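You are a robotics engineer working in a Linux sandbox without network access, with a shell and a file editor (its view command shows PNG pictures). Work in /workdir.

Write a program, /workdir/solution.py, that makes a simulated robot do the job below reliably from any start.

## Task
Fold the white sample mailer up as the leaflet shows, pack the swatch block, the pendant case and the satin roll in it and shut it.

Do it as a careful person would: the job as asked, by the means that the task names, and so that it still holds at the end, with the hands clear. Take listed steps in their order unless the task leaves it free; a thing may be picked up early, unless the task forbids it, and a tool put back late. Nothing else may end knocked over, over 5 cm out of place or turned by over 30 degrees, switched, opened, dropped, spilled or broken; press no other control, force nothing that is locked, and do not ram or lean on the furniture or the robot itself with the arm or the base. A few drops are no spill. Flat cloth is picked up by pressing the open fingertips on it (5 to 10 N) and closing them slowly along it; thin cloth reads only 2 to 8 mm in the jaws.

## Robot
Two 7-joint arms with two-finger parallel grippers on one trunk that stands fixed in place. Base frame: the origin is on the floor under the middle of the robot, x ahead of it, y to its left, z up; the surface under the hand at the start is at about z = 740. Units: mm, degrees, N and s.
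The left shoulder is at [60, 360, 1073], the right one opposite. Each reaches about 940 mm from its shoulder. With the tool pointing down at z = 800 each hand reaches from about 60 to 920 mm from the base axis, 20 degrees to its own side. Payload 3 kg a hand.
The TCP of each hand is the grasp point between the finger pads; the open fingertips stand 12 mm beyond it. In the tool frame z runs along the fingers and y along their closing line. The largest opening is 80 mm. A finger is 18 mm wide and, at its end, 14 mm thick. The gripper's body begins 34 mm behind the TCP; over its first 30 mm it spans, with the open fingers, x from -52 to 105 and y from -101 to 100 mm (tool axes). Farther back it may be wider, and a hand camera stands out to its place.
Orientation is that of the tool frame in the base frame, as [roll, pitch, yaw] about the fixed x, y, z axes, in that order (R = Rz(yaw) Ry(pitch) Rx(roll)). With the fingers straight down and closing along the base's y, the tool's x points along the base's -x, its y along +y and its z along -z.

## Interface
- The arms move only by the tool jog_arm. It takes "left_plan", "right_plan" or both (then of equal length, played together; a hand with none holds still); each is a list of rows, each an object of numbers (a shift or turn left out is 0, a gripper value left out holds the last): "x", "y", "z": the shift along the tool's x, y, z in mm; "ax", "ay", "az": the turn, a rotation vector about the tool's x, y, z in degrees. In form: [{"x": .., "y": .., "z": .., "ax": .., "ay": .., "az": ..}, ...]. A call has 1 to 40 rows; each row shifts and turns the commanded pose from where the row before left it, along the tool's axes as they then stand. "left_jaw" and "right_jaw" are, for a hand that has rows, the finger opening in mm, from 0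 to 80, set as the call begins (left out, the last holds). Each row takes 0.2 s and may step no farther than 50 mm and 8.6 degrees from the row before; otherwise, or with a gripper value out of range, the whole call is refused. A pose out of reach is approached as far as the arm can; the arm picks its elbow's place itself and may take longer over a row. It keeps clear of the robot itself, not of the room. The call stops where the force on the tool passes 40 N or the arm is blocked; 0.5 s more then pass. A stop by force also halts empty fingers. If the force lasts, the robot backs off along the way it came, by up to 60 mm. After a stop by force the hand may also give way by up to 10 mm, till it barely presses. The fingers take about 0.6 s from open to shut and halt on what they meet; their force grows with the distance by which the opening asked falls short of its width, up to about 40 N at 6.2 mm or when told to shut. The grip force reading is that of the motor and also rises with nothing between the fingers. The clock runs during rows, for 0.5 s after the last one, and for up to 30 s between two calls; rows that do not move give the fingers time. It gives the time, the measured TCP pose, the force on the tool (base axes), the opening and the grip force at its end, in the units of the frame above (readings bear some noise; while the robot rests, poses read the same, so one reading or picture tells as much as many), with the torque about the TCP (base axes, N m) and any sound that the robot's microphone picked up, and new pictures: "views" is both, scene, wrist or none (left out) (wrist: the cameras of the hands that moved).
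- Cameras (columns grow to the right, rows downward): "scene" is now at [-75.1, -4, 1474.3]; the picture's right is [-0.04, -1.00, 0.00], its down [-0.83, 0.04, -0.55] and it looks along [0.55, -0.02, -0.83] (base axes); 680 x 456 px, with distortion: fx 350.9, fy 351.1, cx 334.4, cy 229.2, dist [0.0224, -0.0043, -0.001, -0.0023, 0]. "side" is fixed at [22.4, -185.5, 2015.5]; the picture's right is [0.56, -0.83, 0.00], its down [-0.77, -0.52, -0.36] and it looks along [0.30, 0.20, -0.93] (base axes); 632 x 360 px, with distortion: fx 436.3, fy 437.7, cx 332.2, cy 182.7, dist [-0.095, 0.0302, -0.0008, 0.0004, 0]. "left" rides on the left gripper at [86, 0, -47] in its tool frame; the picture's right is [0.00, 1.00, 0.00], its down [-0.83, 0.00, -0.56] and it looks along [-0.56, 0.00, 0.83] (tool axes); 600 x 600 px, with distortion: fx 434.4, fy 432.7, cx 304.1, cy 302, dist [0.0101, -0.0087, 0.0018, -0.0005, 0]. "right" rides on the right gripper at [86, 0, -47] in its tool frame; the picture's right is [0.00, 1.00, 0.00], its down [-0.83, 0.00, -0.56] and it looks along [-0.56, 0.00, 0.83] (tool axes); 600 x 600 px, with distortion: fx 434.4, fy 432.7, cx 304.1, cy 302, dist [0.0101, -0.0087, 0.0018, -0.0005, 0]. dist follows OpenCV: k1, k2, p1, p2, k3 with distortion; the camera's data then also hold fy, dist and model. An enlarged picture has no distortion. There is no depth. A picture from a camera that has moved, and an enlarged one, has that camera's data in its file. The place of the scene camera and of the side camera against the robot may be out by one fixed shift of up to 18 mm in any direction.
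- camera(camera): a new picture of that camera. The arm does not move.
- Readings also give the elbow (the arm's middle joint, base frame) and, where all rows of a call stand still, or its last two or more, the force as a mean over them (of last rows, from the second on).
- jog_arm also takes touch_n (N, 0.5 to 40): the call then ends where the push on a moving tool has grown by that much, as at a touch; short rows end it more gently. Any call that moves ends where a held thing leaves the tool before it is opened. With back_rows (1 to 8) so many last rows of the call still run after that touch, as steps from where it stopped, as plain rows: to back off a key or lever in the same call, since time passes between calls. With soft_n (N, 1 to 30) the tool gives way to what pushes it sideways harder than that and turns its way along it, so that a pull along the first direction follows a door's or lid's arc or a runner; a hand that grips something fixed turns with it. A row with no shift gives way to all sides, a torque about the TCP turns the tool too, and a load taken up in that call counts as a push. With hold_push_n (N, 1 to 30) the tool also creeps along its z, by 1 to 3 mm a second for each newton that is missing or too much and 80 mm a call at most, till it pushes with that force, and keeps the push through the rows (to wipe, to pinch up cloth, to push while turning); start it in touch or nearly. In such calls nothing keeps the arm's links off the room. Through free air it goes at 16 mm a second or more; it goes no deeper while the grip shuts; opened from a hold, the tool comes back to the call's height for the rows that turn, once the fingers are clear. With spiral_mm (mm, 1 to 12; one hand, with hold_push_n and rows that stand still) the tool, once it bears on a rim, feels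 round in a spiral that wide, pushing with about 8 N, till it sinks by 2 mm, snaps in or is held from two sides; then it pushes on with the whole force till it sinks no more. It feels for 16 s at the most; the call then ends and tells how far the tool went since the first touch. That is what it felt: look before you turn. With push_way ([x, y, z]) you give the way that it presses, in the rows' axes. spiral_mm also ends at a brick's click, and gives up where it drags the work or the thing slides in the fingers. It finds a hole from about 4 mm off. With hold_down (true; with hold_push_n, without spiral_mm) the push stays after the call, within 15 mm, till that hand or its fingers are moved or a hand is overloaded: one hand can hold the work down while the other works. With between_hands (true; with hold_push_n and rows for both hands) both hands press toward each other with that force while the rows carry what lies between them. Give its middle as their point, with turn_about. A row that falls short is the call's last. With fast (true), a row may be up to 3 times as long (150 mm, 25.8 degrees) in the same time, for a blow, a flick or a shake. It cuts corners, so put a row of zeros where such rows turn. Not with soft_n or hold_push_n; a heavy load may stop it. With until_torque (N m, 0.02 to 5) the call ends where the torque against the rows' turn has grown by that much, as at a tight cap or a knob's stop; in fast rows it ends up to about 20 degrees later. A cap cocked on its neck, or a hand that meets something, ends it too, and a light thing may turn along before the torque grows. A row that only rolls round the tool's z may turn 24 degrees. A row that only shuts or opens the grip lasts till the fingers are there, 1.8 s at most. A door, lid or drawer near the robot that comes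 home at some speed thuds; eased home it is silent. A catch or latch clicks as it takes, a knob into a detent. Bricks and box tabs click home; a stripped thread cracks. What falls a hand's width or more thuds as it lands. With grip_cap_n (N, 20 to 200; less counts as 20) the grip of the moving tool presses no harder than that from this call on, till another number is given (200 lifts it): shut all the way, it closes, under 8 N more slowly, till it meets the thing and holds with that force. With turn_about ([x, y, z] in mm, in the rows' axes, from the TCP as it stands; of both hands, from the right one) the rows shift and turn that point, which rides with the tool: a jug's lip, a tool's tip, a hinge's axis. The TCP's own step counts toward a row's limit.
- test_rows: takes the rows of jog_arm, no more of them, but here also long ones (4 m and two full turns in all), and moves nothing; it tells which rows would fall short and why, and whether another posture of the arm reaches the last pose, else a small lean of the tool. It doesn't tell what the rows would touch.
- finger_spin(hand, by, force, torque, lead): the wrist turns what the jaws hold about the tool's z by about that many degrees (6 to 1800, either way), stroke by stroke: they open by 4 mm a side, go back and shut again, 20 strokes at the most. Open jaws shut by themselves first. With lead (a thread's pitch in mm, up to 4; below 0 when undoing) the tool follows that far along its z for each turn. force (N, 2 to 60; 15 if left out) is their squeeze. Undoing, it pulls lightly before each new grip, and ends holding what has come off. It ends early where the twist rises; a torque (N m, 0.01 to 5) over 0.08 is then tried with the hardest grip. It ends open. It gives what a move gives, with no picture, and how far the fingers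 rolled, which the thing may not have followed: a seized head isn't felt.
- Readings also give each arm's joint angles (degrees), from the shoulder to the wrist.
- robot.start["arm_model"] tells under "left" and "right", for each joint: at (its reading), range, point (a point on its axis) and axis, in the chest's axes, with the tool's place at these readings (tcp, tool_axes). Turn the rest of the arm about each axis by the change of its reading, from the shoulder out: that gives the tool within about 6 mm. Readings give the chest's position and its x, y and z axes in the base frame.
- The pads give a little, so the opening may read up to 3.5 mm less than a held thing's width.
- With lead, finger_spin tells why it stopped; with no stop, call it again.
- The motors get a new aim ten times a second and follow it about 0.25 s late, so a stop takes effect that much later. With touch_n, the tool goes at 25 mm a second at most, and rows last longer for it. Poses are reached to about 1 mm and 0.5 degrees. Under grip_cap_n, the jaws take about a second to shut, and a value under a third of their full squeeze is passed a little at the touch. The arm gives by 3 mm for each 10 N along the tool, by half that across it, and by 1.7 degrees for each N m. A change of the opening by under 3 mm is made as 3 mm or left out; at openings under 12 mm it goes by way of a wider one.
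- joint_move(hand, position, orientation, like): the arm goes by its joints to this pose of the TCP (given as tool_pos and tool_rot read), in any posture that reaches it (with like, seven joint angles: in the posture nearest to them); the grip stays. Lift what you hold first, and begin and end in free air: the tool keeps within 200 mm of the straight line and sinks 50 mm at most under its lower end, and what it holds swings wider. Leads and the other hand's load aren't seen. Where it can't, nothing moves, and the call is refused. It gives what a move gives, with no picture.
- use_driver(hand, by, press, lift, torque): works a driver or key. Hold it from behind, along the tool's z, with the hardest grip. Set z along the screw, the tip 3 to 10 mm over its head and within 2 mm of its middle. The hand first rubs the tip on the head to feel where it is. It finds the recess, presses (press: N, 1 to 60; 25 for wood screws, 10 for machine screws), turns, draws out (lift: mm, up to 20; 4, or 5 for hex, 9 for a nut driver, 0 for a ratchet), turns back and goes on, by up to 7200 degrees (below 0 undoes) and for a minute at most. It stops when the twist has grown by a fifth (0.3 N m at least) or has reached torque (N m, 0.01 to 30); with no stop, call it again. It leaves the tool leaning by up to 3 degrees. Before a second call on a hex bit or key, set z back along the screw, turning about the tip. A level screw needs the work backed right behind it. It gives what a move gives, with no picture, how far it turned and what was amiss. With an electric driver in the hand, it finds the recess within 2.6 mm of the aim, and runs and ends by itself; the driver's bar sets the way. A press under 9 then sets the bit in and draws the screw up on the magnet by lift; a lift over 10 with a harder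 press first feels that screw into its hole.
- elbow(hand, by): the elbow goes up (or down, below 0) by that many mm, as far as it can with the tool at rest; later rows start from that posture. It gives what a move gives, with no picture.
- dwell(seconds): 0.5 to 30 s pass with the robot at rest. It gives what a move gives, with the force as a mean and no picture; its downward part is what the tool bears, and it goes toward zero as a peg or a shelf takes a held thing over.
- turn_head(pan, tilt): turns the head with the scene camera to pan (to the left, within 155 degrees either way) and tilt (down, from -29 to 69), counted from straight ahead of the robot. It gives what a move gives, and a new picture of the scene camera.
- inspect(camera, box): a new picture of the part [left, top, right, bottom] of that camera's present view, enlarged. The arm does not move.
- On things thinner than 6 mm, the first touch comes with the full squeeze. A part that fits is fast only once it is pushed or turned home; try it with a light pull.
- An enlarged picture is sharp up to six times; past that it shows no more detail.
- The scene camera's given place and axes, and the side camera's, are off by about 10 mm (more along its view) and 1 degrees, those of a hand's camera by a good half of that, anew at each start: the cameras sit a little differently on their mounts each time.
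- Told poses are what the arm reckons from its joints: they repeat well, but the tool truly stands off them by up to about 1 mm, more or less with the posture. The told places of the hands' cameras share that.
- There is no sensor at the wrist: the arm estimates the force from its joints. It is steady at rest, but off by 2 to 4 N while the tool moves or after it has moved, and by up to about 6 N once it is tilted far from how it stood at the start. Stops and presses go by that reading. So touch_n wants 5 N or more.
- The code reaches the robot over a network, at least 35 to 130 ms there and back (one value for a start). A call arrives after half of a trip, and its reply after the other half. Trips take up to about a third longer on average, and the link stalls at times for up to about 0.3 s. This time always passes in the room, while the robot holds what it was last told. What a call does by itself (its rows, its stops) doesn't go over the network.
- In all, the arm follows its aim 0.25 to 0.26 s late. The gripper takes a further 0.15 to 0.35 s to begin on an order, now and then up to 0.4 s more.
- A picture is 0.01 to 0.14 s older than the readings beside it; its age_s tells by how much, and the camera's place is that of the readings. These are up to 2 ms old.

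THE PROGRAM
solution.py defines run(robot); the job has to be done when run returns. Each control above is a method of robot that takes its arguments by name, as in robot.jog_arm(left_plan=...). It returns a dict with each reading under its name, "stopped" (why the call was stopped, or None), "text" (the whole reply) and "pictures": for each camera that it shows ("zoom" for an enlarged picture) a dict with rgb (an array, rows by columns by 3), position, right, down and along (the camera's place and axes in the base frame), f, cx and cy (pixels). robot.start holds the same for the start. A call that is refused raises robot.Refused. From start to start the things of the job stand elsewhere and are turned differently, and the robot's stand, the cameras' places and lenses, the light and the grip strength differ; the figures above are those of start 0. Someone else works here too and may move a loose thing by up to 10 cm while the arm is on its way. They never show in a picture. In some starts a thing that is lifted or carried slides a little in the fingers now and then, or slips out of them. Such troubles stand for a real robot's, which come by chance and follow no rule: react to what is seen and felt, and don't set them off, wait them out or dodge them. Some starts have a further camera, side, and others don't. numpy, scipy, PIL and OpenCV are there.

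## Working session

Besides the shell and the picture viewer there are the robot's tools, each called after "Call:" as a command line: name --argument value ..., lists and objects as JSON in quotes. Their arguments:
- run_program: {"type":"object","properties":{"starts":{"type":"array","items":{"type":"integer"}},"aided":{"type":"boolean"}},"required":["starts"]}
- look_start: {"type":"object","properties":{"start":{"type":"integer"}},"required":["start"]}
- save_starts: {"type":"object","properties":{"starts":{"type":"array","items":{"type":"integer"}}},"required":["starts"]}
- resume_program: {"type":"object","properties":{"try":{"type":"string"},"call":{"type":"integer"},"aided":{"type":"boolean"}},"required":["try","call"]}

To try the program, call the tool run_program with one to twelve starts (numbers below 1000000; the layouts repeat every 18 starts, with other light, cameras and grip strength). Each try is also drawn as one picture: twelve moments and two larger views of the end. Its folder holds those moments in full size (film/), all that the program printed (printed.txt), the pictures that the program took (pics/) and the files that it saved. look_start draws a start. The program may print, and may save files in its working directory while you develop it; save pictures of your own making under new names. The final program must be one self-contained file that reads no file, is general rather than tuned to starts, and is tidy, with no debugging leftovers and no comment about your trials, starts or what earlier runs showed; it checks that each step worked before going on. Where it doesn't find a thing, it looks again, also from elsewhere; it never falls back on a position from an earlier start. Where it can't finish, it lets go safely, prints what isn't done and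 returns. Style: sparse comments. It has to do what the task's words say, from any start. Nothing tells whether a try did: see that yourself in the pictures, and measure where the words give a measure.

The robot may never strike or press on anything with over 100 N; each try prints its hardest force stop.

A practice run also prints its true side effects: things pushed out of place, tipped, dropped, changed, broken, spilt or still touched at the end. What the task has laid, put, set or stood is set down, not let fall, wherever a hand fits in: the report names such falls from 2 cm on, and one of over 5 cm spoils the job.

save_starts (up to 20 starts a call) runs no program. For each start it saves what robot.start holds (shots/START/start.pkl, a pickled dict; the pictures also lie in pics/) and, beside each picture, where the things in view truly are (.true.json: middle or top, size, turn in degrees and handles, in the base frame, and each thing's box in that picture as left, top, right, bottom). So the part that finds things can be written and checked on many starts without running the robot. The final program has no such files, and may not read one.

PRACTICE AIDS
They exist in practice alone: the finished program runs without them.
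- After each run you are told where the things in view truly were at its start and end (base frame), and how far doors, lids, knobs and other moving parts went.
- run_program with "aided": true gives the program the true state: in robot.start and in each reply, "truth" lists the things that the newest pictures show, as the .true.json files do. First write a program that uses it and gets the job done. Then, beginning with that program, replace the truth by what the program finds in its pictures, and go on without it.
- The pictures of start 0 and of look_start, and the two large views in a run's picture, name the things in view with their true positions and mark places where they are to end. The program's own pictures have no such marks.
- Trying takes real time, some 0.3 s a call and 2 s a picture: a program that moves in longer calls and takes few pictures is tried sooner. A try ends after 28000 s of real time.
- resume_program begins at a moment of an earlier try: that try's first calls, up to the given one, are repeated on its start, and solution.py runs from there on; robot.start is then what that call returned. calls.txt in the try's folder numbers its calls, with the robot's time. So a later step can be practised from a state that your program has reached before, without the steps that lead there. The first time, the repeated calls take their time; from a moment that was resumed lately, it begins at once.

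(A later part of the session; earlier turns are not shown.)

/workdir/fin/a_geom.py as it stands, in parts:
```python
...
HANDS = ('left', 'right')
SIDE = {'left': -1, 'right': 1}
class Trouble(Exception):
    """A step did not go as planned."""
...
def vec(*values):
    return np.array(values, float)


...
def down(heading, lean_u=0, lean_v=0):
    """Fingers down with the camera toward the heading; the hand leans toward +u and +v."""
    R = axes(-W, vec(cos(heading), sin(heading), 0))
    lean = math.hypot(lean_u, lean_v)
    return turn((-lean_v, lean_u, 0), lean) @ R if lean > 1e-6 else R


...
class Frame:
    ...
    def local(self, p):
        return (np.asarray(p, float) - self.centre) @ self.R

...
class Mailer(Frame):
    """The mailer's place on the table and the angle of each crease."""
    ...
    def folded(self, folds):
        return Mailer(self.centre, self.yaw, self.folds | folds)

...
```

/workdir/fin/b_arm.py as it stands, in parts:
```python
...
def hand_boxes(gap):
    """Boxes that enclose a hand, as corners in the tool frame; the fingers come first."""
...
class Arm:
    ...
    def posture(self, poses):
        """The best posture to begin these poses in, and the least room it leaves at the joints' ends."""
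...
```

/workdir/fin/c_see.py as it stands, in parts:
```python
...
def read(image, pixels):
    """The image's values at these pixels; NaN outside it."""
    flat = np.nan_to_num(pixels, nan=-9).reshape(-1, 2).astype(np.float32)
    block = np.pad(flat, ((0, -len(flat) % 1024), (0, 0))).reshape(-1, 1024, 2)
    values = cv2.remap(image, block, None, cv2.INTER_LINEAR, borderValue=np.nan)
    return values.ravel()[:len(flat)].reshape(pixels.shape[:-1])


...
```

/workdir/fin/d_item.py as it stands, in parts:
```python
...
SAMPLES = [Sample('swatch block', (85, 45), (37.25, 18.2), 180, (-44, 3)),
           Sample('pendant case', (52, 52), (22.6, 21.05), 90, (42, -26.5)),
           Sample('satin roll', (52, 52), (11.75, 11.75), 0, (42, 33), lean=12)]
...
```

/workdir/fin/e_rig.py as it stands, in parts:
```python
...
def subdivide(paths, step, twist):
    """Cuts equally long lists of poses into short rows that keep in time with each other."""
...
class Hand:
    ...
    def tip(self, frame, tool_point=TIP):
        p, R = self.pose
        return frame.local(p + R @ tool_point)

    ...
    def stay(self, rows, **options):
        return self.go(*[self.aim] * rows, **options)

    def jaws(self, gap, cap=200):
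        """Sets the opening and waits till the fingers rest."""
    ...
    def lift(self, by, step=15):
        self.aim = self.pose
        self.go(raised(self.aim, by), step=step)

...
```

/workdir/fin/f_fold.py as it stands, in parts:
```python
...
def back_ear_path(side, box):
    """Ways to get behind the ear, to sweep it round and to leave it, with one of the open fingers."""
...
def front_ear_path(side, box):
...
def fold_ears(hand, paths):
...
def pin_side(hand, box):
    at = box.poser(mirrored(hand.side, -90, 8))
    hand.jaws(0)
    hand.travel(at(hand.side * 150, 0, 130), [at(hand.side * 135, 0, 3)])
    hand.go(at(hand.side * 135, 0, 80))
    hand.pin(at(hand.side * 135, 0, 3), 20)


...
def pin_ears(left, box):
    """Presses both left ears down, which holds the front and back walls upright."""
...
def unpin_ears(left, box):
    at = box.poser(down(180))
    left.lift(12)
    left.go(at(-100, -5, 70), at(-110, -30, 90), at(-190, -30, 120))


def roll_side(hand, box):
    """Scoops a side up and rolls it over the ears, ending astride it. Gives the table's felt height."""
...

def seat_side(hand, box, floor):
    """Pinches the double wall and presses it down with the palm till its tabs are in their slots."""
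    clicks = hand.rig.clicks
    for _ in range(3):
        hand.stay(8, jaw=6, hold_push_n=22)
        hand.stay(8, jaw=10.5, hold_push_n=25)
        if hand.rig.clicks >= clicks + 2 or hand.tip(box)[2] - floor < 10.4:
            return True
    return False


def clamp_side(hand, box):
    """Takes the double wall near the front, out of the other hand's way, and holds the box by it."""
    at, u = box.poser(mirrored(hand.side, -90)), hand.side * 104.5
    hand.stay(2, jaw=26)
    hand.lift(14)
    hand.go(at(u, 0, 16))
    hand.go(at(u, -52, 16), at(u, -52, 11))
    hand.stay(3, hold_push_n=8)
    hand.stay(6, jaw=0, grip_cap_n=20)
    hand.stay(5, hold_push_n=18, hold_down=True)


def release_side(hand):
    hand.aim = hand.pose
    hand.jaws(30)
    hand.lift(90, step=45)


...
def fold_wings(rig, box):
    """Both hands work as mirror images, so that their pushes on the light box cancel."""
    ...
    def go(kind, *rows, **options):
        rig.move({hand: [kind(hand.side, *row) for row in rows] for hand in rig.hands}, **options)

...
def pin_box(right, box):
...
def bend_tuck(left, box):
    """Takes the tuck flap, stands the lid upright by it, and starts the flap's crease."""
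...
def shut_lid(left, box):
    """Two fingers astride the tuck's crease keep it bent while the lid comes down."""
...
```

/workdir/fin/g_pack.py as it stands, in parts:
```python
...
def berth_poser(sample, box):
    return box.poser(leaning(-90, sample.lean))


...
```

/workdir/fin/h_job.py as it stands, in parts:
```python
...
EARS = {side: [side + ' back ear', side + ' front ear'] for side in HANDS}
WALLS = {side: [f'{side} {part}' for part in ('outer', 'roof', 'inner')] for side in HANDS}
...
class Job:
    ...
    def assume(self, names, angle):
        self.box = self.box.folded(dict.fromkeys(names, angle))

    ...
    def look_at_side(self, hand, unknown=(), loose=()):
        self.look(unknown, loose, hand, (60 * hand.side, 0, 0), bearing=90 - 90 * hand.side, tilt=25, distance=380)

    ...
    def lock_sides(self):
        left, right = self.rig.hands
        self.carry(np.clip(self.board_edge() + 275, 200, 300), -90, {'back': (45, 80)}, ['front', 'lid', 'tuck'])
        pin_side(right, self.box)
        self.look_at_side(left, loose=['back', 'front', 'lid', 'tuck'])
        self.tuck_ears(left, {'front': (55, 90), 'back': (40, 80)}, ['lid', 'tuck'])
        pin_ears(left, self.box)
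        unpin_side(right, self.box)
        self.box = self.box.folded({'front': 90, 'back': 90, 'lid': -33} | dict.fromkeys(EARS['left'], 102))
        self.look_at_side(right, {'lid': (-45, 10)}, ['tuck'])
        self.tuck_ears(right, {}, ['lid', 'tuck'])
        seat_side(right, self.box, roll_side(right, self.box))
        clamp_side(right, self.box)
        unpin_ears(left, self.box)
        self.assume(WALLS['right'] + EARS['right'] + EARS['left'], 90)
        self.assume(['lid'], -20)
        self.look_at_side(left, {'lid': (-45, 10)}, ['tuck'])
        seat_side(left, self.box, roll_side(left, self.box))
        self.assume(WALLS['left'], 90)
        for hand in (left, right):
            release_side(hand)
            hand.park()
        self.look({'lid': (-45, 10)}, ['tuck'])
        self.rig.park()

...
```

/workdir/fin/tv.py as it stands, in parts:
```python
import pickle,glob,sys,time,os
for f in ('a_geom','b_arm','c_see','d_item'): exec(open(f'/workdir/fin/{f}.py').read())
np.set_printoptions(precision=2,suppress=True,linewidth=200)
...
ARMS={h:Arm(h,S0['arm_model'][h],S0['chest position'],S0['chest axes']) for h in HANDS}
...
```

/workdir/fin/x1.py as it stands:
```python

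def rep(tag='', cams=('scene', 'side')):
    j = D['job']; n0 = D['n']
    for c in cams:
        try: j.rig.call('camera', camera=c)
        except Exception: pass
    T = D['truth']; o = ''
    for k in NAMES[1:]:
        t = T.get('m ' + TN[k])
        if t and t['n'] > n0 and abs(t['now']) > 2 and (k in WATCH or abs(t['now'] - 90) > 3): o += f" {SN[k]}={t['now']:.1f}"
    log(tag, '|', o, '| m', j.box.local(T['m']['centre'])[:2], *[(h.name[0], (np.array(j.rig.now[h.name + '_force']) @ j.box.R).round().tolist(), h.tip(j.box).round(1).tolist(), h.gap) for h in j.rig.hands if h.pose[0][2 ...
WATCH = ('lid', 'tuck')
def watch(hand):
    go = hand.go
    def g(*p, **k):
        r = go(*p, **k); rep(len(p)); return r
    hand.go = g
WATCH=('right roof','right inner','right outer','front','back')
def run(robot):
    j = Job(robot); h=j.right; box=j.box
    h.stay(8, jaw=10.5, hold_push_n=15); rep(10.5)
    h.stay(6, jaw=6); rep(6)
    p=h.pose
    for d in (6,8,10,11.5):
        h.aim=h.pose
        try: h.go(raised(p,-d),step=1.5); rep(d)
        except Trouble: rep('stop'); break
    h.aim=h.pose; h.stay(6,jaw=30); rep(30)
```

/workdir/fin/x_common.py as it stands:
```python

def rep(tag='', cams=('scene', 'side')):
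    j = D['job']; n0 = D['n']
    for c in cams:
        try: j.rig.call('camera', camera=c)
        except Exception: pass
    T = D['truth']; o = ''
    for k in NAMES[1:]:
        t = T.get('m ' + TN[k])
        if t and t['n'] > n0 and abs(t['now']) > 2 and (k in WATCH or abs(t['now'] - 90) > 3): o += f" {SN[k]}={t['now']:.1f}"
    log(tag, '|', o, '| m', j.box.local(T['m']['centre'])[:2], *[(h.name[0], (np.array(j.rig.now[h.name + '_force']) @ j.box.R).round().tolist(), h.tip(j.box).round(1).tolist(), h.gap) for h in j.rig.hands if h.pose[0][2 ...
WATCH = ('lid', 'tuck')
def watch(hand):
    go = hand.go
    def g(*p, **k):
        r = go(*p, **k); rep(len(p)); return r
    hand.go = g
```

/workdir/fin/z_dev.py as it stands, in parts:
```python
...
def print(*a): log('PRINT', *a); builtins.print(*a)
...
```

```bash
cd /workdir; fin/lg 1; grep -n "" runs/081_start9/calls.txt | sed -n 1,3p
```

```text
== runs/089_start9 216 412.3 s camera
204 10.5 |  F=91.6 B=91.6 Lfe=102.1 Lbe=104.3 Ro=89.8 Rt=69.6 Ri=108.4 | m [-0.7  0.3] ('l', [-2.0, -0.0, 22.0], [-96.0, 0.3, 47.9], 38.5) ('r', [4.0, -4.0, 15.0], [103.7, 0.4, 11.9], 10.8)
207 6 |  F=91.6 B=91.6 Lfe=102.1 Lbe=104.3 Ro=90.0 Rt=69.4 Ri=110.6 | m [-0.7  0.3] ('l', [-2.0, -0.0, 22.0], [-96.0, 0.3, 47.9], 38.5) ('r', [3.0, -4.0, 14.0], [104.3, 0.5, 11.8], 9.2)
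210 6 |  F=91.6 B=91.6 Lfe=102.2 Lbe=104.3 Ro=90.0 Rt=69.4 Ri=110.6 | m [-0.7  0.3] ('l', [-2.0, -0.0, 22.0], [-96.0, 0.3, 47.9], 38.5) ('r', [10.0, -8.0, 28.0], [104.3, 0.6, 11.8], 9.2)
211 STOP stopped in row 5 (right hand): the force on the tool passed its limit at 45 N (the reading
213 stop |  F=91.6 B=91.6 Lfe=86.4 Lbe=93.7 Ro=90.0 Rt=69.2 Ri=110.8 | m [-0.7  2.3] ('l', [-2.0, -1.0, 5.0], [-96.0, 1.6, 48.8], 38.4) ('r', [4.0, 1.0, 3.0], [104.3, 2.3, 12.0], 9.2)
216 30 |  F=83.7 B=91.0 Lfe=85.6 Lbe=93.7 Ro=88.8 Rt=65.6 Ri=100.6 | m [-0.7  2.3] ('l', [-1.0, 1.0, 4.0], [-96.0, 2.0, 49.0], 38.6) ('r', [1.0, -0.0, 0.0], [104.0, 2.0, 12.5], 30.3)
1:1 1.0 s jog_arm
2:2 3.9 s joint_move
3:3 4.7 s jog_arm
```

```bash
cd /workdir/fin; cp x_common.py x1.py; cat >> x1.py <<'E'
WATCH=('right roof','right inner','right outer','front','back')
def run(robot):
    j = Job(robot); h=j.right; box=j.box
    unpin_ears(j.left, box); rep('unpinned')
    p=h.pose
    for g in (9.5,9,8.4):
        h.go(p); h.stay(6, jaw=14); rep(14)
        h.stay(10, jaw=g); rep(g)
        h.stay(8, hold_push_n=22); rep('press')
        h.stay(4, hold_push_n=28); rep('press')
        if j.rig.clicks: break
    h.aim=h.pose; h.jaws(30); rep('open'); h.lift(20); rep('up')
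E
./mk run=081_start9 at=seat_side extra=x1.py
```

```text
resume 081_start9 201
```

Call:
resume_program --try "081_start9" --call 201 --aided true

```text
start 9: the program ran to its end; ended at 419 s after 23 calls; force stops 0; side effects: none; picture: runs/090_start9/film.png
truly, at the start (base frame, mm): white sample mailer middle [466.0, 50.0, 741.0], turned -101.0 degrees; swatch block middle [398.0, -305.0, 758.0], turned 80.0 degrees; white sample mailer inside top [470.0, 50.0, 743.0], turned -101.0 degrees; pendant case middle [481.0, -324.0, 758.0], turned 73.0 degrees; satin roll middle [564.0, -344.0, 758.0], turned 77.0 degrees; white sample mailer back wall middle [562.0, 32.0, 741.0], turned to -0.0 degrees (shut 90.0, open 0.0); white sample mailer left outer wall middle [491.0, 183.0, 741.0], turned to 0.0 degrees (shut 90.0, open 0.0); white sample mailer front wall middle [370.0, 68.0, 741.0], turned to 0.0 degrees (shut 90.0, open 0.0); white sample mailer left wall top middle [496.0, 212.0, 741.0], turned to 0.0 degrees (shut 90.0, open 0.0); sample board middle [481.0, -324.0, 744.0], turned 77.0 degrees; white sample mailer left back ear middle [586.0, 167.0, 741.0], turned to 0.0 degrees (shut 90.0, open 0.0); white sample mailer left front ear middle [396.0, 203.0, 741.0], turned to -0.0 degrees (shut 90.0, open 0.0); white sample mailer left inner wall middle [501.0, 241.0, 741.0], turned to 0.0 degrees (shut 90.0, open 0.0); white sample mailer right outer wall middle [441.0, -82.0, 741.0], turned to 0.0 degrees (shut 90.0, open 0.0); white sample mailer lid middle [657.0, 15.0, 741.0], turned to 0.0 degrees (shut 90.0, open 0.0); white sample mailer right back ear middle [536.0, -102.0, 741.0], turned to 0.0 degrees (shut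 90.0, open 0.0)
truly, at the end (base frame, mm): white sample mailer middle [460.0, 201.0, 741.0], turned -90.0 degrees; swatch block middle [398.0, -305.0, 758.0], turned 80.0 degrees; white sample mailer inside top [464.0, 201.0, 743.0], turned -90.0 degrees; pendant case middle [481.0, -324.0, 758.0], turned 73.0 degrees; satin roll middle [564.0, -344.0, 758.0], turned 77.0 degrees; white sample mailer right outer wall middle [459.0, 92.0, 768.0], turned to 89.5 degrees (shut 90.0, open 0.0); white sample mailer right inner wall middle [459.0, 99.0, 769.0], turned to 96.3 degrees (shut 90.0, open 0.0); white sample mailer right wall top middle [459.0, 96.0, 795.0], turned to 82.9 degrees (shut 90.0, open 0.0); white sample mailer right front ear middle [419.0, 96.0, 768.0], turned to 89.6 degrees (shut 90.0, open 0.0); white sample mailer front wall middle [387.0, 201.0, 768.0], turned to 87.7 degrees (shut 90.0, open 0.0); white sample mailer back wall middle [533.0, 201.0, 768.0], turned to 87.5 degrees (shut 90.0, open 0.0); white sample mailer left front ear middle [420.0, 309.0, 768.0], turned to 85.1 degrees (shut 90.0, open 0.0); white sample mailer left inner wall middle [461.0, 395.0, 742.0], turned to -0.0 degrees (shut 90.0, open 0.0); white sample mailer left wall top middle [461.0, 366.0, 742.0], turned to -0.0 degrees (shut 90.0, open 0.0); white sample mailer right lid wing middle [560.0, 84.0, 862.0], turned to 1.0 degrees (shut 90.0, open 0.0); white sample mailer left outer wall middle [461.0, 336.0, 742.0], turned to 0.3 degrees (shut 90.0, open 0.0)
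truly, parts that move: white sample mailer back wall turns from 90 (shut) to 0 (open) degrees: -0 at the start, -0 to 91.6 on the way, 87.5 at the end; white sample mailer left outer wall turns from 90 (shut) to 0 (open) degrees: 0 at the start, 0 to 0.6 on the way, 0.3 at the end; white sample mailer front wall turns from 90 (shut) to 0 (open) degrees: 0 at the start, 0 to 91.6 on the way, 87.7 at the end; white sample mailer left wall top turns from 90 (shut) to 0 (open) degrees: 0 at the start, 0 to 0 on the way, -0 at the end; white sample mailer left back ear turns from 90 (shut) to 0 (open) degrees: 0 at the start, 0 to 104.3 on the way, 89.8 at the end; white sample mailer left front ear turns from 90 (shut) to 0 (open) degrees: -0 at the start, -0 to 102.1 on the way, 85.1 at the end; white sample mailer left inner wall turns from 90 (shut) to 0 (open) degrees: 0 at the start, 0 to 0 on the way, -0 at the end; white sample mailer right outer wall turns from 90 (shut) to 0 (open) degrees: 0 at the start, 0 to 90.1 on the way, 89.5 at the end
```

```bash
cd /workdir; fin/lg 1
```

```text
== runs/090_start9 224 419.3 s camera
201 > unpin_ears left
205 unpinned |  F=91.6 B=84.0 Lfe=85.6 Ro=90.1 Rt=67.9 Ri=112.0 | m [-0.7  0.3] ('l', [-1.0, 1.0, -1.0], [-188.9, -28.9, 119.2], 38.4) ('r', [0.0, 0.0, -1.0], [104.7, 0.1, 19.6], 9.0)
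209 14 |  F=83.8 B=83.8 Lfe=85.4 Ro=89.5 Rt=65.2 Ri=107.8 | m [1.3 0.3] ('l', [-1.0, 1.0, -1.0], [-188.9, -29.0, 119.2], 38.4) ('r', [-0.0, 1.0, 0.0], [104.7, 0.2, 19.9], 13.9)
212 9.5 |  F=83.9 B=83.9 Lfe=85.3 Ro=90.0 Rt=67.1 Ri=112.2 | m [-0.7  0.3] ('l', [-1.0, 1.0, -1.0], [-188.9, -29.0, 119.2], 38.4) ('r', [-0.0, 1.0, 0.0], [104.7, 0.3, 19.9], 9.6)
215 press |  F=84.5 B=84.5 Lfe=85.1 Ro=90.0 Rt=79.5 Ri=99.6 | m [-0.7  1.3] ('l', [-1.0, 1.0, -1.0], [-188.7, -29.9, 119.7], 38.4) ('r', [6.0, -5.0, 21.0], [104.1, 1.9, 10.8], 10.8)
216 HEARD click, click
218 press |  F=87.7 B=87.4 Lfe=85.1 Ro=90.1 Rt=82.5 Ri=96.7 | m [-0.7  1.3] ('l', [-1.0, 1.0, -1.0], [-188.6, -30.0, 119.8], 38.4) ('r', [8.0, -6.0, 28.0], [103.8, 2.0, 10.3], 11.2)
221 open |  F=87.7 B=87.5 Lfe=85.1 Ro=89.6 Rt=82.9 Ri=96.3 | m [-1.7  1.3] ('l', [-1.0, 0.0, -1.0], [-188.8, -29.6, 119.5], 38.4) ('r', [-0.0, -1.0, 3.0], [103.3, 2.2, 10.7], 29.6)
224 up |  F=87.7 B=87.5 Lfe=85.1 Ro=89.5 Rt=82.9 Ri=96.3 | m [-0.7  1.3] ('l', [-1.0, 1.0, -1.0], [-188.9, -29.5, 119.4], 38.4) ('r', [-1.0, 0.0, 0.0], [105.2, 0.5, 16.4], 29.6)
```

```bash
cd /workdir/fin; python3 - <<'E'
s=open('f_fold.py').read()
a=s.index('def seat_side'); b=s.index('def clamp_side')
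s=s[:a]+'''def seat_side(hand, box, floor):
    """Guides the inner wall over the slots and presses it home with the palm. A pinch would jam it."""
    astride, clicks = hand.aim, hand.rig.clicks
    for gap in (9.5, 9, 10):
        hand.go(astride, step=4)
        hand.stay(6, jaw=14)
        hand.stay(10, jaw=gap)
        hand.stay(8, hold_push_n=22)
        hand.stay(5, hold_push_n=29)
        if hand.rig.clicks > clicks or hand.tip(box)[2] - floor < 11.1:
            hand.stay(5, jaw=16)
            hand.stay(5, hold_push_n=22)
            hand.stay(5, hold_push_n=29)
            return hand.rig.clicks > clicks + 1 or hand.tip(box)[2] - floor < 10.4
    return False


'''+s[b:]
open('f_fold.py','w').write(s)
E
cp x_common.py x1.py; cat >> x1.py <<'E'
WATCH=('right roof','right inner','right outer','front','back','left roof','left inner')
def run(robot):
    j = Job(robot); left,right=j.rig.hands; self=j
    unpin_ears(left, j.box); rep('unpinned')
    watch(right)
    seat_side(right,j.box,.16)
    clamp_side(right, j.box)
    self.assume(WALLS['right'] + EARS['right'] + EARS['left'], 90)
    self.assume(['lid'], -20)
    self.look_at_side(left, {'lid': (-45, 10)}, ['tuck'])
    f=roll_side(left, self.box); watch(left)
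    seat_side(left, self.box, f)
    for hand in (left, right):
        release_side(hand)
E
./mk run=081_start9 at=seat_side extra=x1.py
```

```text
resume 081_start9 201
```

Call:
resume_program --try "081_start9" --call 201 --aided true

```text
start 9: the program ran to its end; ended at 529 s after 145 calls; force stops 0; side effects: none; picture: runs/091_start9/film.png
truly, at the start (base frame, mm): white sample mailer middle [466.0, 50.0, 741.0], turned -101.0 degrees; swatch block middle [398.0, -305.0, 758.0], turned 80.0 degrees; white sample mailer inside top [470.0, 50.0, 743.0], turned -101.0 degrees; pendant case middle [481.0, -324.0, 758.0], turned 73.0 degrees; satin roll middle [564.0, -344.0, 758.0], turned 77.0 degrees; white sample mailer back wall middle [562.0, 32.0, 741.0], turned to -0.0 degrees (shut 90.0, open 0.0); white sample mailer left outer wall middle [491.0, 183.0, 741.0], turned to 0.0 degrees (shut 90.0, open 0.0); white sample mailer front wall middle [370.0, 68.0, 741.0], turned to 0.0 degrees (shut 90.0, open 0.0); white sample mailer left wall top middle [496.0, 212.0, 741.0], turned to 0.0 degrees (shut 90.0, open 0.0); sample board middle [481.0, -324.0, 744.0], turned 77.0 degrees; white sample mailer left back ear middle [586.0, 167.0, 741.0], turned to 0.0 degrees (shut 90.0, open 0.0); white sample mailer left front ear middle [396.0, 203.0, 741.0], turned to -0.0 degrees (shut 90.0, open 0.0); white sample mailer left inner wall middle [501.0, 241.0, 741.0], turned to 0.0 degrees (shut 90.0, open 0.0); white sample mailer right outer wall middle [441.0, -82.0, 741.0], turned to 0.0 degrees (shut 90.0, open 0.0); white sample mailer lid middle [657.0, 15.0, 741.0], turned to 0.0 degrees (shut 90.0, open 0.0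); white sample mailer right back ear middle [536.0, -102.0, 741.0], turned to 0.0 degrees (shut 90.0, open 0.0)
truly, at the end (base frame, mm): white sample mailer middle [462.0, 201.0, 741.0], turned -90.0 degrees; swatch block middle [398.0, -305.0, 758.0], turned 80.0 degrees; white sample mailer inside top [466.0, 201.0, 743.0], turned -90.0 degrees; pendant case middle [481.0, -324.0, 758.0], turned 73.0 degrees; satin roll middle [564.0, -344.0, 758.0], turned 77.0 degrees; white sample mailer left wall top middle [463.0, 307.0, 795.0], turned to 90.2 degrees (shut 90.0, open 0.0); white sample mailer left inner wall middle [463.0, 303.0, 768.0], turned to 89.0 degrees (shut 90.0, open 0.0); white sample mailer left outer wall middle [463.0, 310.0, 768.0], turned to 89.5 degrees (shut 90.0, open 0.0); white sample mailer right wall top middle [462.0, 96.0, 795.0], turned to 88.8 degrees (shut 90.0, open 0.0); white sample mailer right front ear middle [422.0, 97.0, 767.0], turned to 89.6 degrees (shut 90.0, open 0.0); white sample mailer left back ear middle [503.0, 306.0, 767.0], turned to 89.6 degrees (shut 90.0, open 0.0); white sample mailer left front ear middle [423.0, 307.0, 767.0], turned to 89.6 degrees (shut 90.0, open 0.0); white sample mailer left lid wing middle [560.0, 317.0, 863.0], turned to -0.6 degrees (shut 90.0, open 0.0); white sample mailer right inner wall middle [462.0, 100.0, 769.0], turned to 90.5 degrees (shut 90.0, open 0.0); white sample mailer right outer wall middle [462.0, 93.0, 768.0], turned to 89.5 degrees (shut 90.0, open 0.0); white sample mailer right back ear middle [501.0, 96.0, 767.0], turned to 89.6 degrees (shut 90.0, open 0.0)
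truly, parts that move: white sample mailer back wall turns from 90 (shut) to 0 (open) degrees: -0 at the start, -0 to 91.6 on the way, 87.6 at the end; white sample mailer left outer wall turns from 90 (shut) to 0 (open) degrees: 0 at the start, 0 to 90.5 on the way, 89.5 at the end; white sample mailer front wall turns from 90 (shut) to 0 (open) degrees: 0 at the start, 0 to 91.6 on the way, 89.2 at the end; white sample mailer left wall top turns from 90 (shut) to 0 (open) degrees: 0 at the start, 0 to 99.3 on the way, 90.2 at the end; white sample mailer left back ear turns from 90 (shut) to 0 (open) degrees: 0 at the start, 0 to 104.3 on the way, 89.6 at the end; white sample mailer left front ear turns from 90 (shut) to 0 (open) degrees: -0 at the start, -0 to 102.1 on the way, 89.6 at the end; white sample mailer left inner wall turns from 90 (shut) to 0 (open) degrees: 0 at the start, 0 to 110.9 on the way, 89 at the end; white sample mailer right outer wall turns from 90 (shut) to 0 (open) degrees: 0 at the start, 0 to 90.5 on the way, 89.5 at the end
```

```bash
cd /workdir; fin/lg 1 | sed 's/Lfe=[0-9.]* //;s/Lbe=[0-9.]* //'
```

```text
== runs/091_start9 346 528.9 s camera
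201 > unpin_ears left
205 unpinned |  F=91.6 B=84.0 Ro=90.1 Rt=67.9 Ri=112.0 | m [-0.7  0.3] ('l', [-1.0, 1.0, -1.0], [-188.9, -28.9, 119.2], 38.4) ('r', [0.0, 0.0, -1.0], [104.7, 0.1, 19.6], 9.0)
205 > seat_side right
208 1 |  F=91.6 B=84.0 Ro=90.1 Rt=67.9 Ri=112.1 | m [-0.7  0.3] ('l', [-1.0, 1.0, -1.0], [-188.9, -28.9, 119.2], 38.4) ('r', [0.0, 0.0, -0.0], [104.7, 0.1, 19.7], 9.1)
211 6 |  F=83.7 B=83.7 Ro=89.5 Rt=65.1 Ri=107.6 | m [1.3 0.3] ('l', [-1.0, 1.0, -1.0], [-188.9, -29.0, 119.2], 38.4) ('r', [-0.0, 1.0, -1.0], [104.5, 0.2, 19.7], 14.0)
214 10 |  F=83.9 B=83.9 Ro=90.1 Rt=66.6 Ri=113.3 | m [-0.7  0.3] ('l', [-1.0, 1.0, -1.0], [-188.9, -28.9, 119.2], 38.4) ('r', [0.0, 0.0, 0.0], [104.8, 0.7, 19.6], 9.4)
215 HEARD click, click
217 8 |  F=86.3 B=86.0 Ro=90.5 Rt=83.3 Ri=95.9 | m [-0.7  1.3] ('l', [-1.0, 1.0, -1.0], [-188.7, -29.8, 119.8], 38.4) ('r', [6.0, -3.0, 20.0], [103.2, 1.9, 10.6], 10.7)
220 5 |  F=86.8 B=86.6 Ro=90.5 Rt=89.1 Ri=91.4 | m [-0.7  1.3] ('l', [-1.0, 1.0, -1.0], [-188.7, -29.8, 119.9], 38.4) ('r', [7.0, -4.0, 27.0], [103.0, 1.9, 9.7], 11.1)
223 5 |  F=87.5 B=87.3 Ro=89.5 Rt=87.9 Ri=91.4 | m [-1.7  1.3] ('l', [-1.0, 0.0, -1.0], [-188.8, -29.4, 119.6], 38.4) ('r', [0.0, 1.0, -2.0], [103.0, 1.6, 10.2], 16.4)
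226 5 |  F=87.6 B=87.4 Ro=90.5 Rt=88.8 Ri=91.4 | m [-2.7  2.3] ('l', [-1.0, 0.0, -1.0], [-188.7, -29.8, 119.9], 38.4) ('r', [7.0, -5.0, 22.0], [100.6, 2.7, 9.9], 16.4)
229 5 |  F=87.6 B=87.4 Ro=90.5 Rt=89.5 Ri=90.7 | m [-2.7  2.3] ('l', [-1.0, 0.0, -1.0], [-188.6, -29.9, 120.0], 38.4) ('r', [10.0, -7.0, 29.0], [100.4, 2.8, 9.8], 16.4)
229   < seat_side True ('r', [100.4, 2.8, 9.8], 16.4)
229 > clamp_side right
232 2 |  F=87.7 B=87.5 Ro=89.5 Rt=88.3 Ri=90.9 | m [-2.7  2.3] ('l', [-1.0, 0.0, -0.0], [-188.8, -29.5, 119.6], 38.4) ('r', [0.0, 0.0, 2.0], [99.9, 3.3, 10.0], 26.4)
235 1 |  F=87.7 B=87.5 Ro=89.4 Rt=88.3 Ri=90.9 | m [-1.7  2.3] ('l', [-1.0, 0.0, -0.0], [-188.8, -29.5, 119.6], 38.4) ('r', [-1.0, 2.0, 2.0], [101.6, 2.5, 10.3], 26.4)
238 1 |  F=87.7 B=87.5 Ro=89.4 Rt=88.3 Ri=90.9 | m [-0.7  2.3] ('l', [-1.0, 0.0, -0.0], [-188.8, -29.4, 119.6], 38.4) ('r', [-1.0, 2.0, -0.0], [106.4, -0.4, 13.3], 26.4)
241 2 |  F=87.7 Ro=89.5 Rt=88.2 Ri=91.1 | m [-0.7  2.3] ('l', [-0.0, 1.0, -1.0], [-188.7, -29.5, 119.6], 38.4) ('r', [0.0, -0.0, 3.0], [105.0, -52.8, 10.1], 26.4)
244 3 |  F=87.7 Ro=89.9 Rt=88.2 Ri=91.1 | m [-0.7  2.3] ('l', [-0.0, 1.0, -1.0], [-188.8, -29.6, 119.6], 38.4) ('r', [1.0, -0.0, 8.0], [105.0, -52.6, 10.0], 26.4)
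247 6 |  F=87.7 Ro=90.3 Rt=88.8 Ri=91.8 | m [-0.7  2.3] ('l', [-0.0, 1.0, -1.0], [-188.8, -29.6, 119.7], 38.4) ('r', [0.0, -1.0, 9.0], [104.5, -52.5, 9.9], 9.4)
250 5 |  F=87.7 Ro=90.4 Rt=88.8 Ri=91.8 | m [-0.7  2.3] ('l', [-0.0, 1.0, -1.0], [-188.7, -29.7, 119.8], 38.4) ('r', [3.0, -3.0, 18.0], [104.6, -52.3, 10.0], 9.4)
250   < clamp_side None ('r', [104.6, -52.3, 10.0], 9.4)
254 FIT left q0.77 [461. 202.] -91 mv [-2.  2.] err [-1.  -0.5] -0.6 lid -23/-19
254 > roll_side left
279   < roll_side 0.2574939680013131 ('l', [-105.2, 7.6, 20.3], 9.8)
279 > seat_side left
282 1 |  F=87.9 Lt=69.2 Li=109.5 Ro=89.9 Rt=89.2 Ri=91.3 | m [0.  1.5] ('l', [-2.0, 1.0, 1.0], [-105.2, 7.6, 20.3], 9.8) ('r', [-1.0, 1.0, 17.0], [105.4, -52.8, 9.9], 9.4)
285 6 |  F=87.7 Lt=69.8 Li=108.2 Ro=89.9 Rt=89.2 Ri=91.3 | m [0.  1.5] ('l', [-1.0, 0.0, -2.0], [-105.0, 7.4, 19.6], 13.7) ('r', [-1.0, 1.0, 18.0], [105.4, -52.7, 9.9], 9.4)
288 10 |  F=87.7 Lt=69.6 Li=108.4 Ro=89.9 Rt=89.3 Ri=91.3 | m [0.  1.5] ('l', [-0.0, -0.0, -2.0], [-104.9, 7.2, 19.7], 10.4) ('r', [-1.0, 1.0, 18.0], [105.4, -52.7, 9.9], 9.4)
291 8 |  F=87.8 Lt=69.8 Li=108.3 Ro=89.8 Rt=89.3 Ri=91.3 | m [0.  1.5] ('l', [-1.0, -4.0, 23.0], [-104.7, 9.1, 11.7], 10.7) ('r', [-2.0, 2.0, 17.0], [105.5, -52.7, 9.9], 9.4)
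294 5 |  F=87.8 Lt=69.8 Li=108.3 Ro=89.8 Rt=89.3 Ri=91.3 | m [0.  1.5] ('l', [-1.0, -6.0, 28.0], [-104.7, 9.2, 11.7], 10.7) ('r', [-2.0, 2.0, 17.0], [105.5, -52.7, 9.9], 9.4)
297 1 |  F=87.8 Lt=69.7 Li=108.4 Ro=89.8 Rt=89.3 Ri=91.2 | m [0.  1.5] ('l', [0.0, 3.0, 8.0], [-104.7, 8.9, 11.9], 10.7) ('r', [-1.0, 1.0, 17.0], [105.5, -52.7, 9.9], 9.4)
300 6 |  F=87.8 Lt=69.7 Li=108.4 Ro=89.9 Rt=89.3 Ri=91.2 | m [0.  1.5] ('l', [-0.0, 0.0, -1.0], [-104.7, 8.6, 12.2], 13.7) ('r', [-1.0, 1.0, 18.0], [105.5, -52.7, 9.9], 9.4)
301 STOP stopped in row 4 (left hand): the held thing left the tool; the commanded pose is now the 
304 10 |  F=87.7 Lt=69.1 Li=110.9 Ro=90.5 Rt=89.7 Ri=90.8 | m [0.  1.5] ('l', [-4.0, 1.0, -5.0], [-104.8, 7.7, 18.6], 9.0) ('r', [3.0, 1.0, 18.0], [105.9, -52.7, 9.9], 9.4)
307 8 |  F=87.7 Lt=71.7 Li=108.5 Ro=89.5 Rt=89.7 Ri=90.8 | m [0.  1.5] ('l', [-6.0, -6.0, 24.0], [-105.1, 7.9, 12.3], 9.0) ('r', [1.0, 2.0, 17.0], [105.7, -52.7, 9.9], 9.4)
310 5 |  F=87.7 Lt=72.8 Li=107.4 Ro=89.5 Rt=89.7 Ri=90.8 | m [0.  1.5] ('l', [-7.0, -7.0, 28.0], [-105.0, 8.0, 12.1], 9.1) ('r', [1.0, 2.0, 17.0], [105.8, -52.7, 9.9], 9.4)
313 1 |  F=87.7 Lt=74.4 Li=105.8 Ro=89.6 Rt=89.8 Ri=90.8 | m [0.  1.5] ('l', [-5.0, -0.0, 6.0], [-105.0, 8.4, 11.8], 9.1) ('r', [1.0, 1.0, 18.0], [105.8, -52.7, 9.9], 9.4)
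316 6 |  F=87.7 Lt=75.4 Li=103.6 Ro=89.7 Rt=89.8 Ri=90.7 | m [0.  1.5] ('l', [-0.0, 0.0, -1.0], [-104.9, 8.2, 12.0], 14.0) ('r', [1.0, 1.0, 18.0], [105.8, -52.7, 9.9], 9.4)
319 10 |  F=87.8 Lt=76.3 Li=102.8 Ro=89.7 Rt=89.8 Ri=90.7 | m [0.  1.5] ('l', [1.0, 0.0, -1.0], [-104.7, 8.1, 12.1], 10.3) ('r', [1.0, 1.0, 17.0], [105.8, -52.7, 9.9], 9.4)
320 HEARD click, click
322 8 |  F=88.9 Lt=90.2 Li=89.0 Ro=89.7 Rt=89.9 Ri=90.7 | m [0.  1.5] ('l', [-2.0, -7.0, 22.0], [-104.6, 8.8, 9.7], 10.7) ('r', [2.0, 2.0, 17.0], [105.8, -52.7, 9.9], 9.4)
325 5 |  F=89.0 Lt=91.1 Li=88.6 Ro=89.7 Rt=89.9 Ri=90.6 | m [0.  1.5] ('l', [-2.0, -7.0, 30.0], [-104.5, 9.0, 9.6], 10.7) ('r', [1.0, 3.0, 17.0], [105.7, -52.7, 9.9], 9.4)
328 5 |  F=89.1 Lt=90.4 Li=88.9 Ro=89.8 Rt=89.9 Ri=90.6 | m [0.  1.5] ('l', [-0.0, 1.0, -2.0], [-104.7, 9.3, 9.9], 16.0) ('r', [2.0, 2.0, 18.0], [105.7, -52.7, 9.9], 9.4)
331 5 |  F=89.2 Lt=90.4 Li=88.9 Ro=89.7 Rt=89.9 Ri=90.6 | m [0.  2.5] ('l', [-1.0, -7.0, 22.0], [-104.0, 9.5, 9.8], 16.0) ('r', [1.0, 2.0, 17.0], [105.7, -52.7, 9.9], 9.4)
334 5 |  F=89.2 Lt=90.6 Li=88.9 Ro=89.7 Rt=89.9 Ri=90.6 | m [0.  2.5] ('l', [-0.0, -10.0, 29.0], [-104.0, 9.7, 9.8], 16.0) ('r', [1.0, 3.0, 17.0], [105.7, -52.7, 9.9], 9.4)
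334   < seat_side True ('l', [-104.0, 9.7, 9.8], 16.0)
337 4 |  F=89.2 Lt=90.2 Li=89.0 Ro=89.8 Rt=89.9 Ri=90.6 | m [0.  2.5] ('l', [-2.0, 0.0, -1.0], [-104.0, 10.0, 10.2], 30.0) ('r', [2.0, 1.0, 18.0], [105.6, -52.7, 9.9], 9.4)
340 1 |  Lt=90.2 Li=89.0 Ro=89.8 Rt=90.0 Ri=90.6 | m [0.  2.5] ('l', [-1.0, -0.0, -2.0], [-104.9, 10.7, 87.8], 30.0) ('r', [2.0, 2.0, 18.0], [105.6, -52.7, 9.9], 9.4)
343 4 |  Lt=90.2 Li=89.0 Ro=90.1 Rt=90.0 Ri=90.5 | m [0.  2.5] ('l', [-1.0, -1.0, -1.0], [-105.0, 10.8, 87.7], 30.0) ('r', [1.0, 1.0, 20.0], [105.0, -52.7, 9.8], 30.3)
346 1 |  Lt=90.2 Li=89.0 Ro=89.5 Rt=88.8 Ri=90.5 | m [1.  1.5] ('l', [-1.0, -1.0, -2.0], [-105.1, 11.0, 87.5], 30.0) ('r', [-0.0, 1.0, -0.0], [107.1, -53.6, 90.0], 30.3)
```

```bash
cd /workdir/fin; python3 - <<'E'
s=open('f_fold.py').read()
a=s.index('def seat_side'); b=s.index('def clamp_side')
s=s[:a]+'''def seat_side(hand, box, floor):
    """Guides the tabs into their slots and presses the wall home with the palm. A pinch alone jams it."""
    astride, clicks = hand.pose, hand.rig.clicks
    for gap in (9.3, 8.6, 9.8, 6, 9):
        hand.stay(6, jaw=14)
        hand.go(astride, step=4)
        hand.stay(10, jaw=gap)
        hand.stay(8, hold_push_n=20)
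        hand.stay(5, hold_push_n=28)
        hand.stay(8, jaw=15, hold_push_n=20)
        hand.stay(5, hold_push_n=28)
        if hand.rig.clicks > clicks + 1 or hand.tip(box)[2] - floor < 10.2:
            return
    raise Trouble(f'the tabs of the {hand.name} side do not go home')


'''+s[b:]
open('f_fold.py','w').write(s)
s=open('h_job.py').read()
s=s.replace('''        seat_side(right, self.box, roll_side(right, self.box))
        clamp_side(right, self.box)
        unpin_ears(left, self.box)
''','''        floor = roll_side(right, self.box)
        unpin_ears(left, self.box)
        seat_side(right, self.box, floor)
        clamp_side(right, self.box)
''')
open('h_job.py','w').write(s)
E
cd /workdir; ls shots | tr '\n' ' '; ls shots/2 shots/2/pics; python3 - <<'E'
from PIL import Image
import glob
ims=[Image.open(glob.glob(f'/workdir/shots/{n}/pics/*scene.png')[0]) for n in (2,7,11,14)]
o=Image.new('RGB',(1360,700))
for i,m in enumerate(ims): o.paste(m.crop((0,0,680,350)),(i%2*680,i//2*350))
o.save('/workdir/pics/a.png')
E
```

```text
0 1 10 11 12 13 14 15 16 17 2 3 4 5 6 7 8 9 shots/2:
pics
start.pkl

shots/2/pics:
000_left.json
000_left.png
000_left.true.json
000_right.json
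000_right.png
000_right.true.json
000_scene.json
000_scene.png
000_scene.true.json
000_side.json
000_side.png
000_side.true.json
```

View /workdir/pics/a.png

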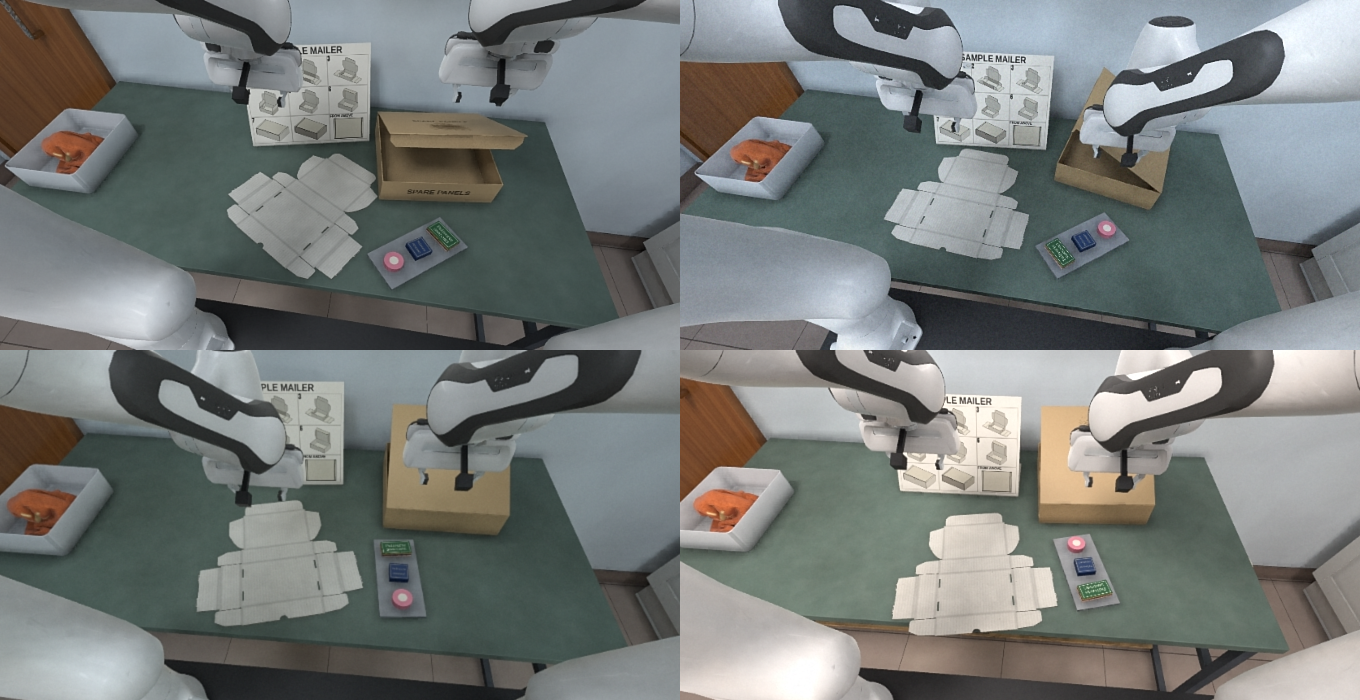

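```bash
cd /workdir/fin; cat > t8.py <<'E'
exec(open('/workdir/fin/tv.py').read())
for f in ('e_rig','f_fold','g_pack'): exec(open(f'/workdir/fin/{f}.py').read())
class MH(Hand):
    def __init__(s,rig,name): s.rig,s.name,s.side,s.arm=rig,name,SIDE[name],ARMS[name]; s.aim=(vec(400,-300*s.side,1040),down(180)); s.P=[]; s.g=80
    pose=property(lambda s:s.aim); gap=property(lambda s:3)
    def travel(s,pose,then=()): s.P.append((pose,s.g,'T')); s.aim=pose
    def feel(s,p): s.go(p); return 0
class MR:
    clicks=0
    def __init__(s): s.left,s.right=s.hands=[MH(s,n) for n in HANDS]
    def move(s,paths,jaw=None,**k):
        for h,P in paths.items():
            if jaw is not None: h.g=jaw
            for p in subdivide([[h.aim,*P]],30,10)[0]: h.P.append((p,h.g,''))
            h.aim=P[-1]
        s.clicks+=1
def stages(box):
    out={}
    def rec(n,f):
        r=MR()
        try: f(r)
        except Trouble as e: pass
        out[n]={h.name:h.P for h in r.hands if h.P}
    b=box.folded({'front':77,'back':65}); c=box.folded({'front':90,'back':90,'lid':-19})
    rec('earsL',lambda r:(pin_side(r.right,b),fold_ears(r.left,[back_ear_path(-1,b),front_ear_path(-1,b)]),pin_ears(r.left,b)))
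    rec('earsR',lambda r:fold_ears(r.right,[back_ear_path(1,c),front_ear_path(1,c)]))
    rec('roll',lambda r:(roll_side(r.right,c),roll_side(r.left,c)))
    rec('wings',lambda r:fold_wings(r,c))
    rec('shut',lambda r:(bend_tuck(r.left,c),shut_lid(r.left,c),pin_box(r.right,c)))
    return out
if __name__=='__main__':
  box=Mailer((460,200),-90)
  for n,d in stages(box).items():
    for h,P in d.items():
        pts=[]
        for p,g,_ in P:
            for b in hand_boxes(g)+[np.array([(x,y,z) for x in(-50,50) for y in (-50,50) for z in (-110,-300)])]:
                pts+= [box.local(p[0]+(b[i]+t*(b[j]-b[i]))@p[1].T) for i in range(8) for j in range(i) for t in (0,.33,.66,1)]
        pts=np.array(pts); pts[:,0]*=SIDE[h]
        print(n,h)
        for w in (90,160,240):
            q=pts[pts[:,2]<w]
            print('   w<',w,' '.join(f"v>{v}:{q[q[:,1]>v,0].max():.0f}" for v in (-400,0,50,100,150,200,250,300,350) if (q[:,1]>v).any()))
E
time python3 t8.py
```

```text
earsL left
   w< 90 v>-400:330 v>0:330 v>50:330 v>100:330 v>150:330 v>200:252 v>250:246
   w< 160 v>-400:333 v>0:330 v>50:330 v>100:330 v>150:330 v>200:288 v>250:268
   w< 240 v>-400:341 v>0:341 v>50:341 v>100:341 v>150:341 v>200:341 v>250:268
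earsL right
   w< 90 v>-400:249 v>0:248 v>50:166
   w< 160 v>-400:252 v>0:252 v>50:170
   w< 240 v>-400:267 v>0:267 v>50:183
earsR right
   w< 90 v>-400:330 v>0:330 v>50:330 v>100:330 v>150:330 v>200:246
   w< 160 v>-400:333 v>0:330 v>50:330 v>100:330 v>150:330 v>200:268
   w< 240 v>-400:341 v>0:341 v>50:341 v>100:341 v>150:341 v>200:268
roll left
   w< 90 v>-400:344 v>0:344 v>50:263
   w< 160 v>-400:344 v>0:344 v>50:292
   w< 240 v>-400:344 v>0:344 v>50:292
roll right
   w< 90 v>-400:344 v>0:344 v>50:263
   w< 160 v>-400:344 v>0:344 v>50:263
   w< 240 v>-400:344 v>0:344 v>50:263
wings left
   w< 90 
   w< 160 v>-400:325 v>0:325 v>50:325 v>100:325 v>150:318 v>200:308
   w< 240 v>-400:493 v>0:493 v>50:493 v>100:493 v>150:493 v>200:318
wings right
   w< 90 
   w< 160 v>-400:325 v>0:325 v>50:325 v>100:325 v>150:318 v>200:308
   w< 240 v>-400:493 v>0:493 v>50:493 v>100:493 v>150:493 v>200:318
shut left
   w< 90 v>-400:-7 v>0:-24
   w< 160 v>-400:74 v>0:-7 v>50:-7
   w< 240 v>-400:74 v>0:74 v>50:-7 v>100:-7 v>150:-7 v>200:-7
shut right
   w< 90 v>-400:270 v>0:270 v>50:179 v>100:179
   w< 160 v>-400:315 v>0:315 v>50:228 v>100:228
   w< 240 v>-400:329 v>0:329 v>50:272 v>100:272
real	0m4.032s
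user	0m4.096s
sys	0m0.068s
```

```bash
cd /workdir/fin; cat > t9.py <<'E'
import sys
__name__='x'; exec(open('/workdir/fin/t8.py').read())
def margin(h,P):
    segs=[]; 
    for p,g,t in P:
        if t: segs.append([])
        segs[-1].append(p)
    return min(ARMS[h].posture(s[::max(1,len(s)//6)]+s[-1:])[0] for s in segs)
def row(x,y,yaw,names):
    box=Mailer((x,y),yaw); S=stages(box); o=f'{x} {y} {yaw}:'
    for n in names:
        o+=f' {n} '+'/'.join('%.0f'%margin(h,P) for h,P in S[n].items())
    o+=' carry %.0f'%ARMS['right'].posture([box.pose((30,-71.5,w),down(0)) for w in (300,33)])[0]
    o+=' berth %.0f'%min(ARMS['right'].posture([berth_poser(s,box)(*s.berth,w) for w in (130,10)])[0] for s in SAMPLES)
    print(o,flush=True)
if sys.argv[1]=='a':
  for x in (400,460,530):
    for y in (200,300,350): row(x,y,-90,('earsL','earsR','roll'))
  for yaw in (-100,-80): row(460,350,yaw,('earsL','earsR','roll'))
else:
  for x in (360,410,460,520):
    for y in (190,270,340):
        for yaw in (-90,-105,-120): row(x,y,yaw,('wings','shut'))
E
(python3 t9.py a > /tmp/a.txt &) ; timeout 560 python3 t9.py b > /tmp/b.txt; cat /tmp/a.txt /tmp/b.txt
```

```text
Traceback (most recent call last):
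  File "/workdir/fin/t9.py", line 18, in <module>
    for y in (200,300,350): row(x,y,-90,('earsL','earsR','roll'))
                            ~~~^^^^^^^^^^^^^^^^^^^^^^^^^^^^^^^^^^
  File "/workdir/fin/t9.py", line 12, in row
    o+=f' {n} '+'/'.join('%.0f'%margin(h,P) for h,P in S[n].items())
                ~~~~~~~~^^^^^^^^^^^^^^^^^^^^^^^^^^^^^^^^^^^^^^^^^^^^
  File "/workdir/fin/t9.py", line 12, in <genexpr>
    o+=f' {n} '+'/'.join('%.0f'%margin(h,P) for h,P in S[n].items())
                                ~~~~~~^^^^^
  File "/workdir/fin/t9.py", line 7, in margin
    segs[-1].append(p)
    ~~~~^^^^
IndexError: list index out of range
Traceback (most recent call last):
  File "/workdir/fin/t9.py", line 23, in <module>
    for yaw in (-90,-105,-120): row(x,y,yaw,('wings','shut'))
                                ~~~^^^^^^^^^^^^^^^^^^^^^^^^^^
  File "/workdir/fin/t9.py", line 12, in row
    o+=f' {n} '+'/'.join('%.0f'%margin(h,P) for h,P in S[n].items())
                ~~~~~~~~^^^^^^^^^^^^^^^^^^^^^^^^^^^^^^^^^^^^^^^^^^^^
  File "/workdir/fin/t9.py", line 12, in <genexpr>
    o+=f' {n} '+'/'.join('%.0f'%margin(h,P) for h,P in S[n].items())
                                ~~~~~~^^^^^
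  File "/workdir/fin/t9.py", line 7, in margin
    segs[-1].append(p)
    ~~~~^^^^
IndexError: list index out of range
```

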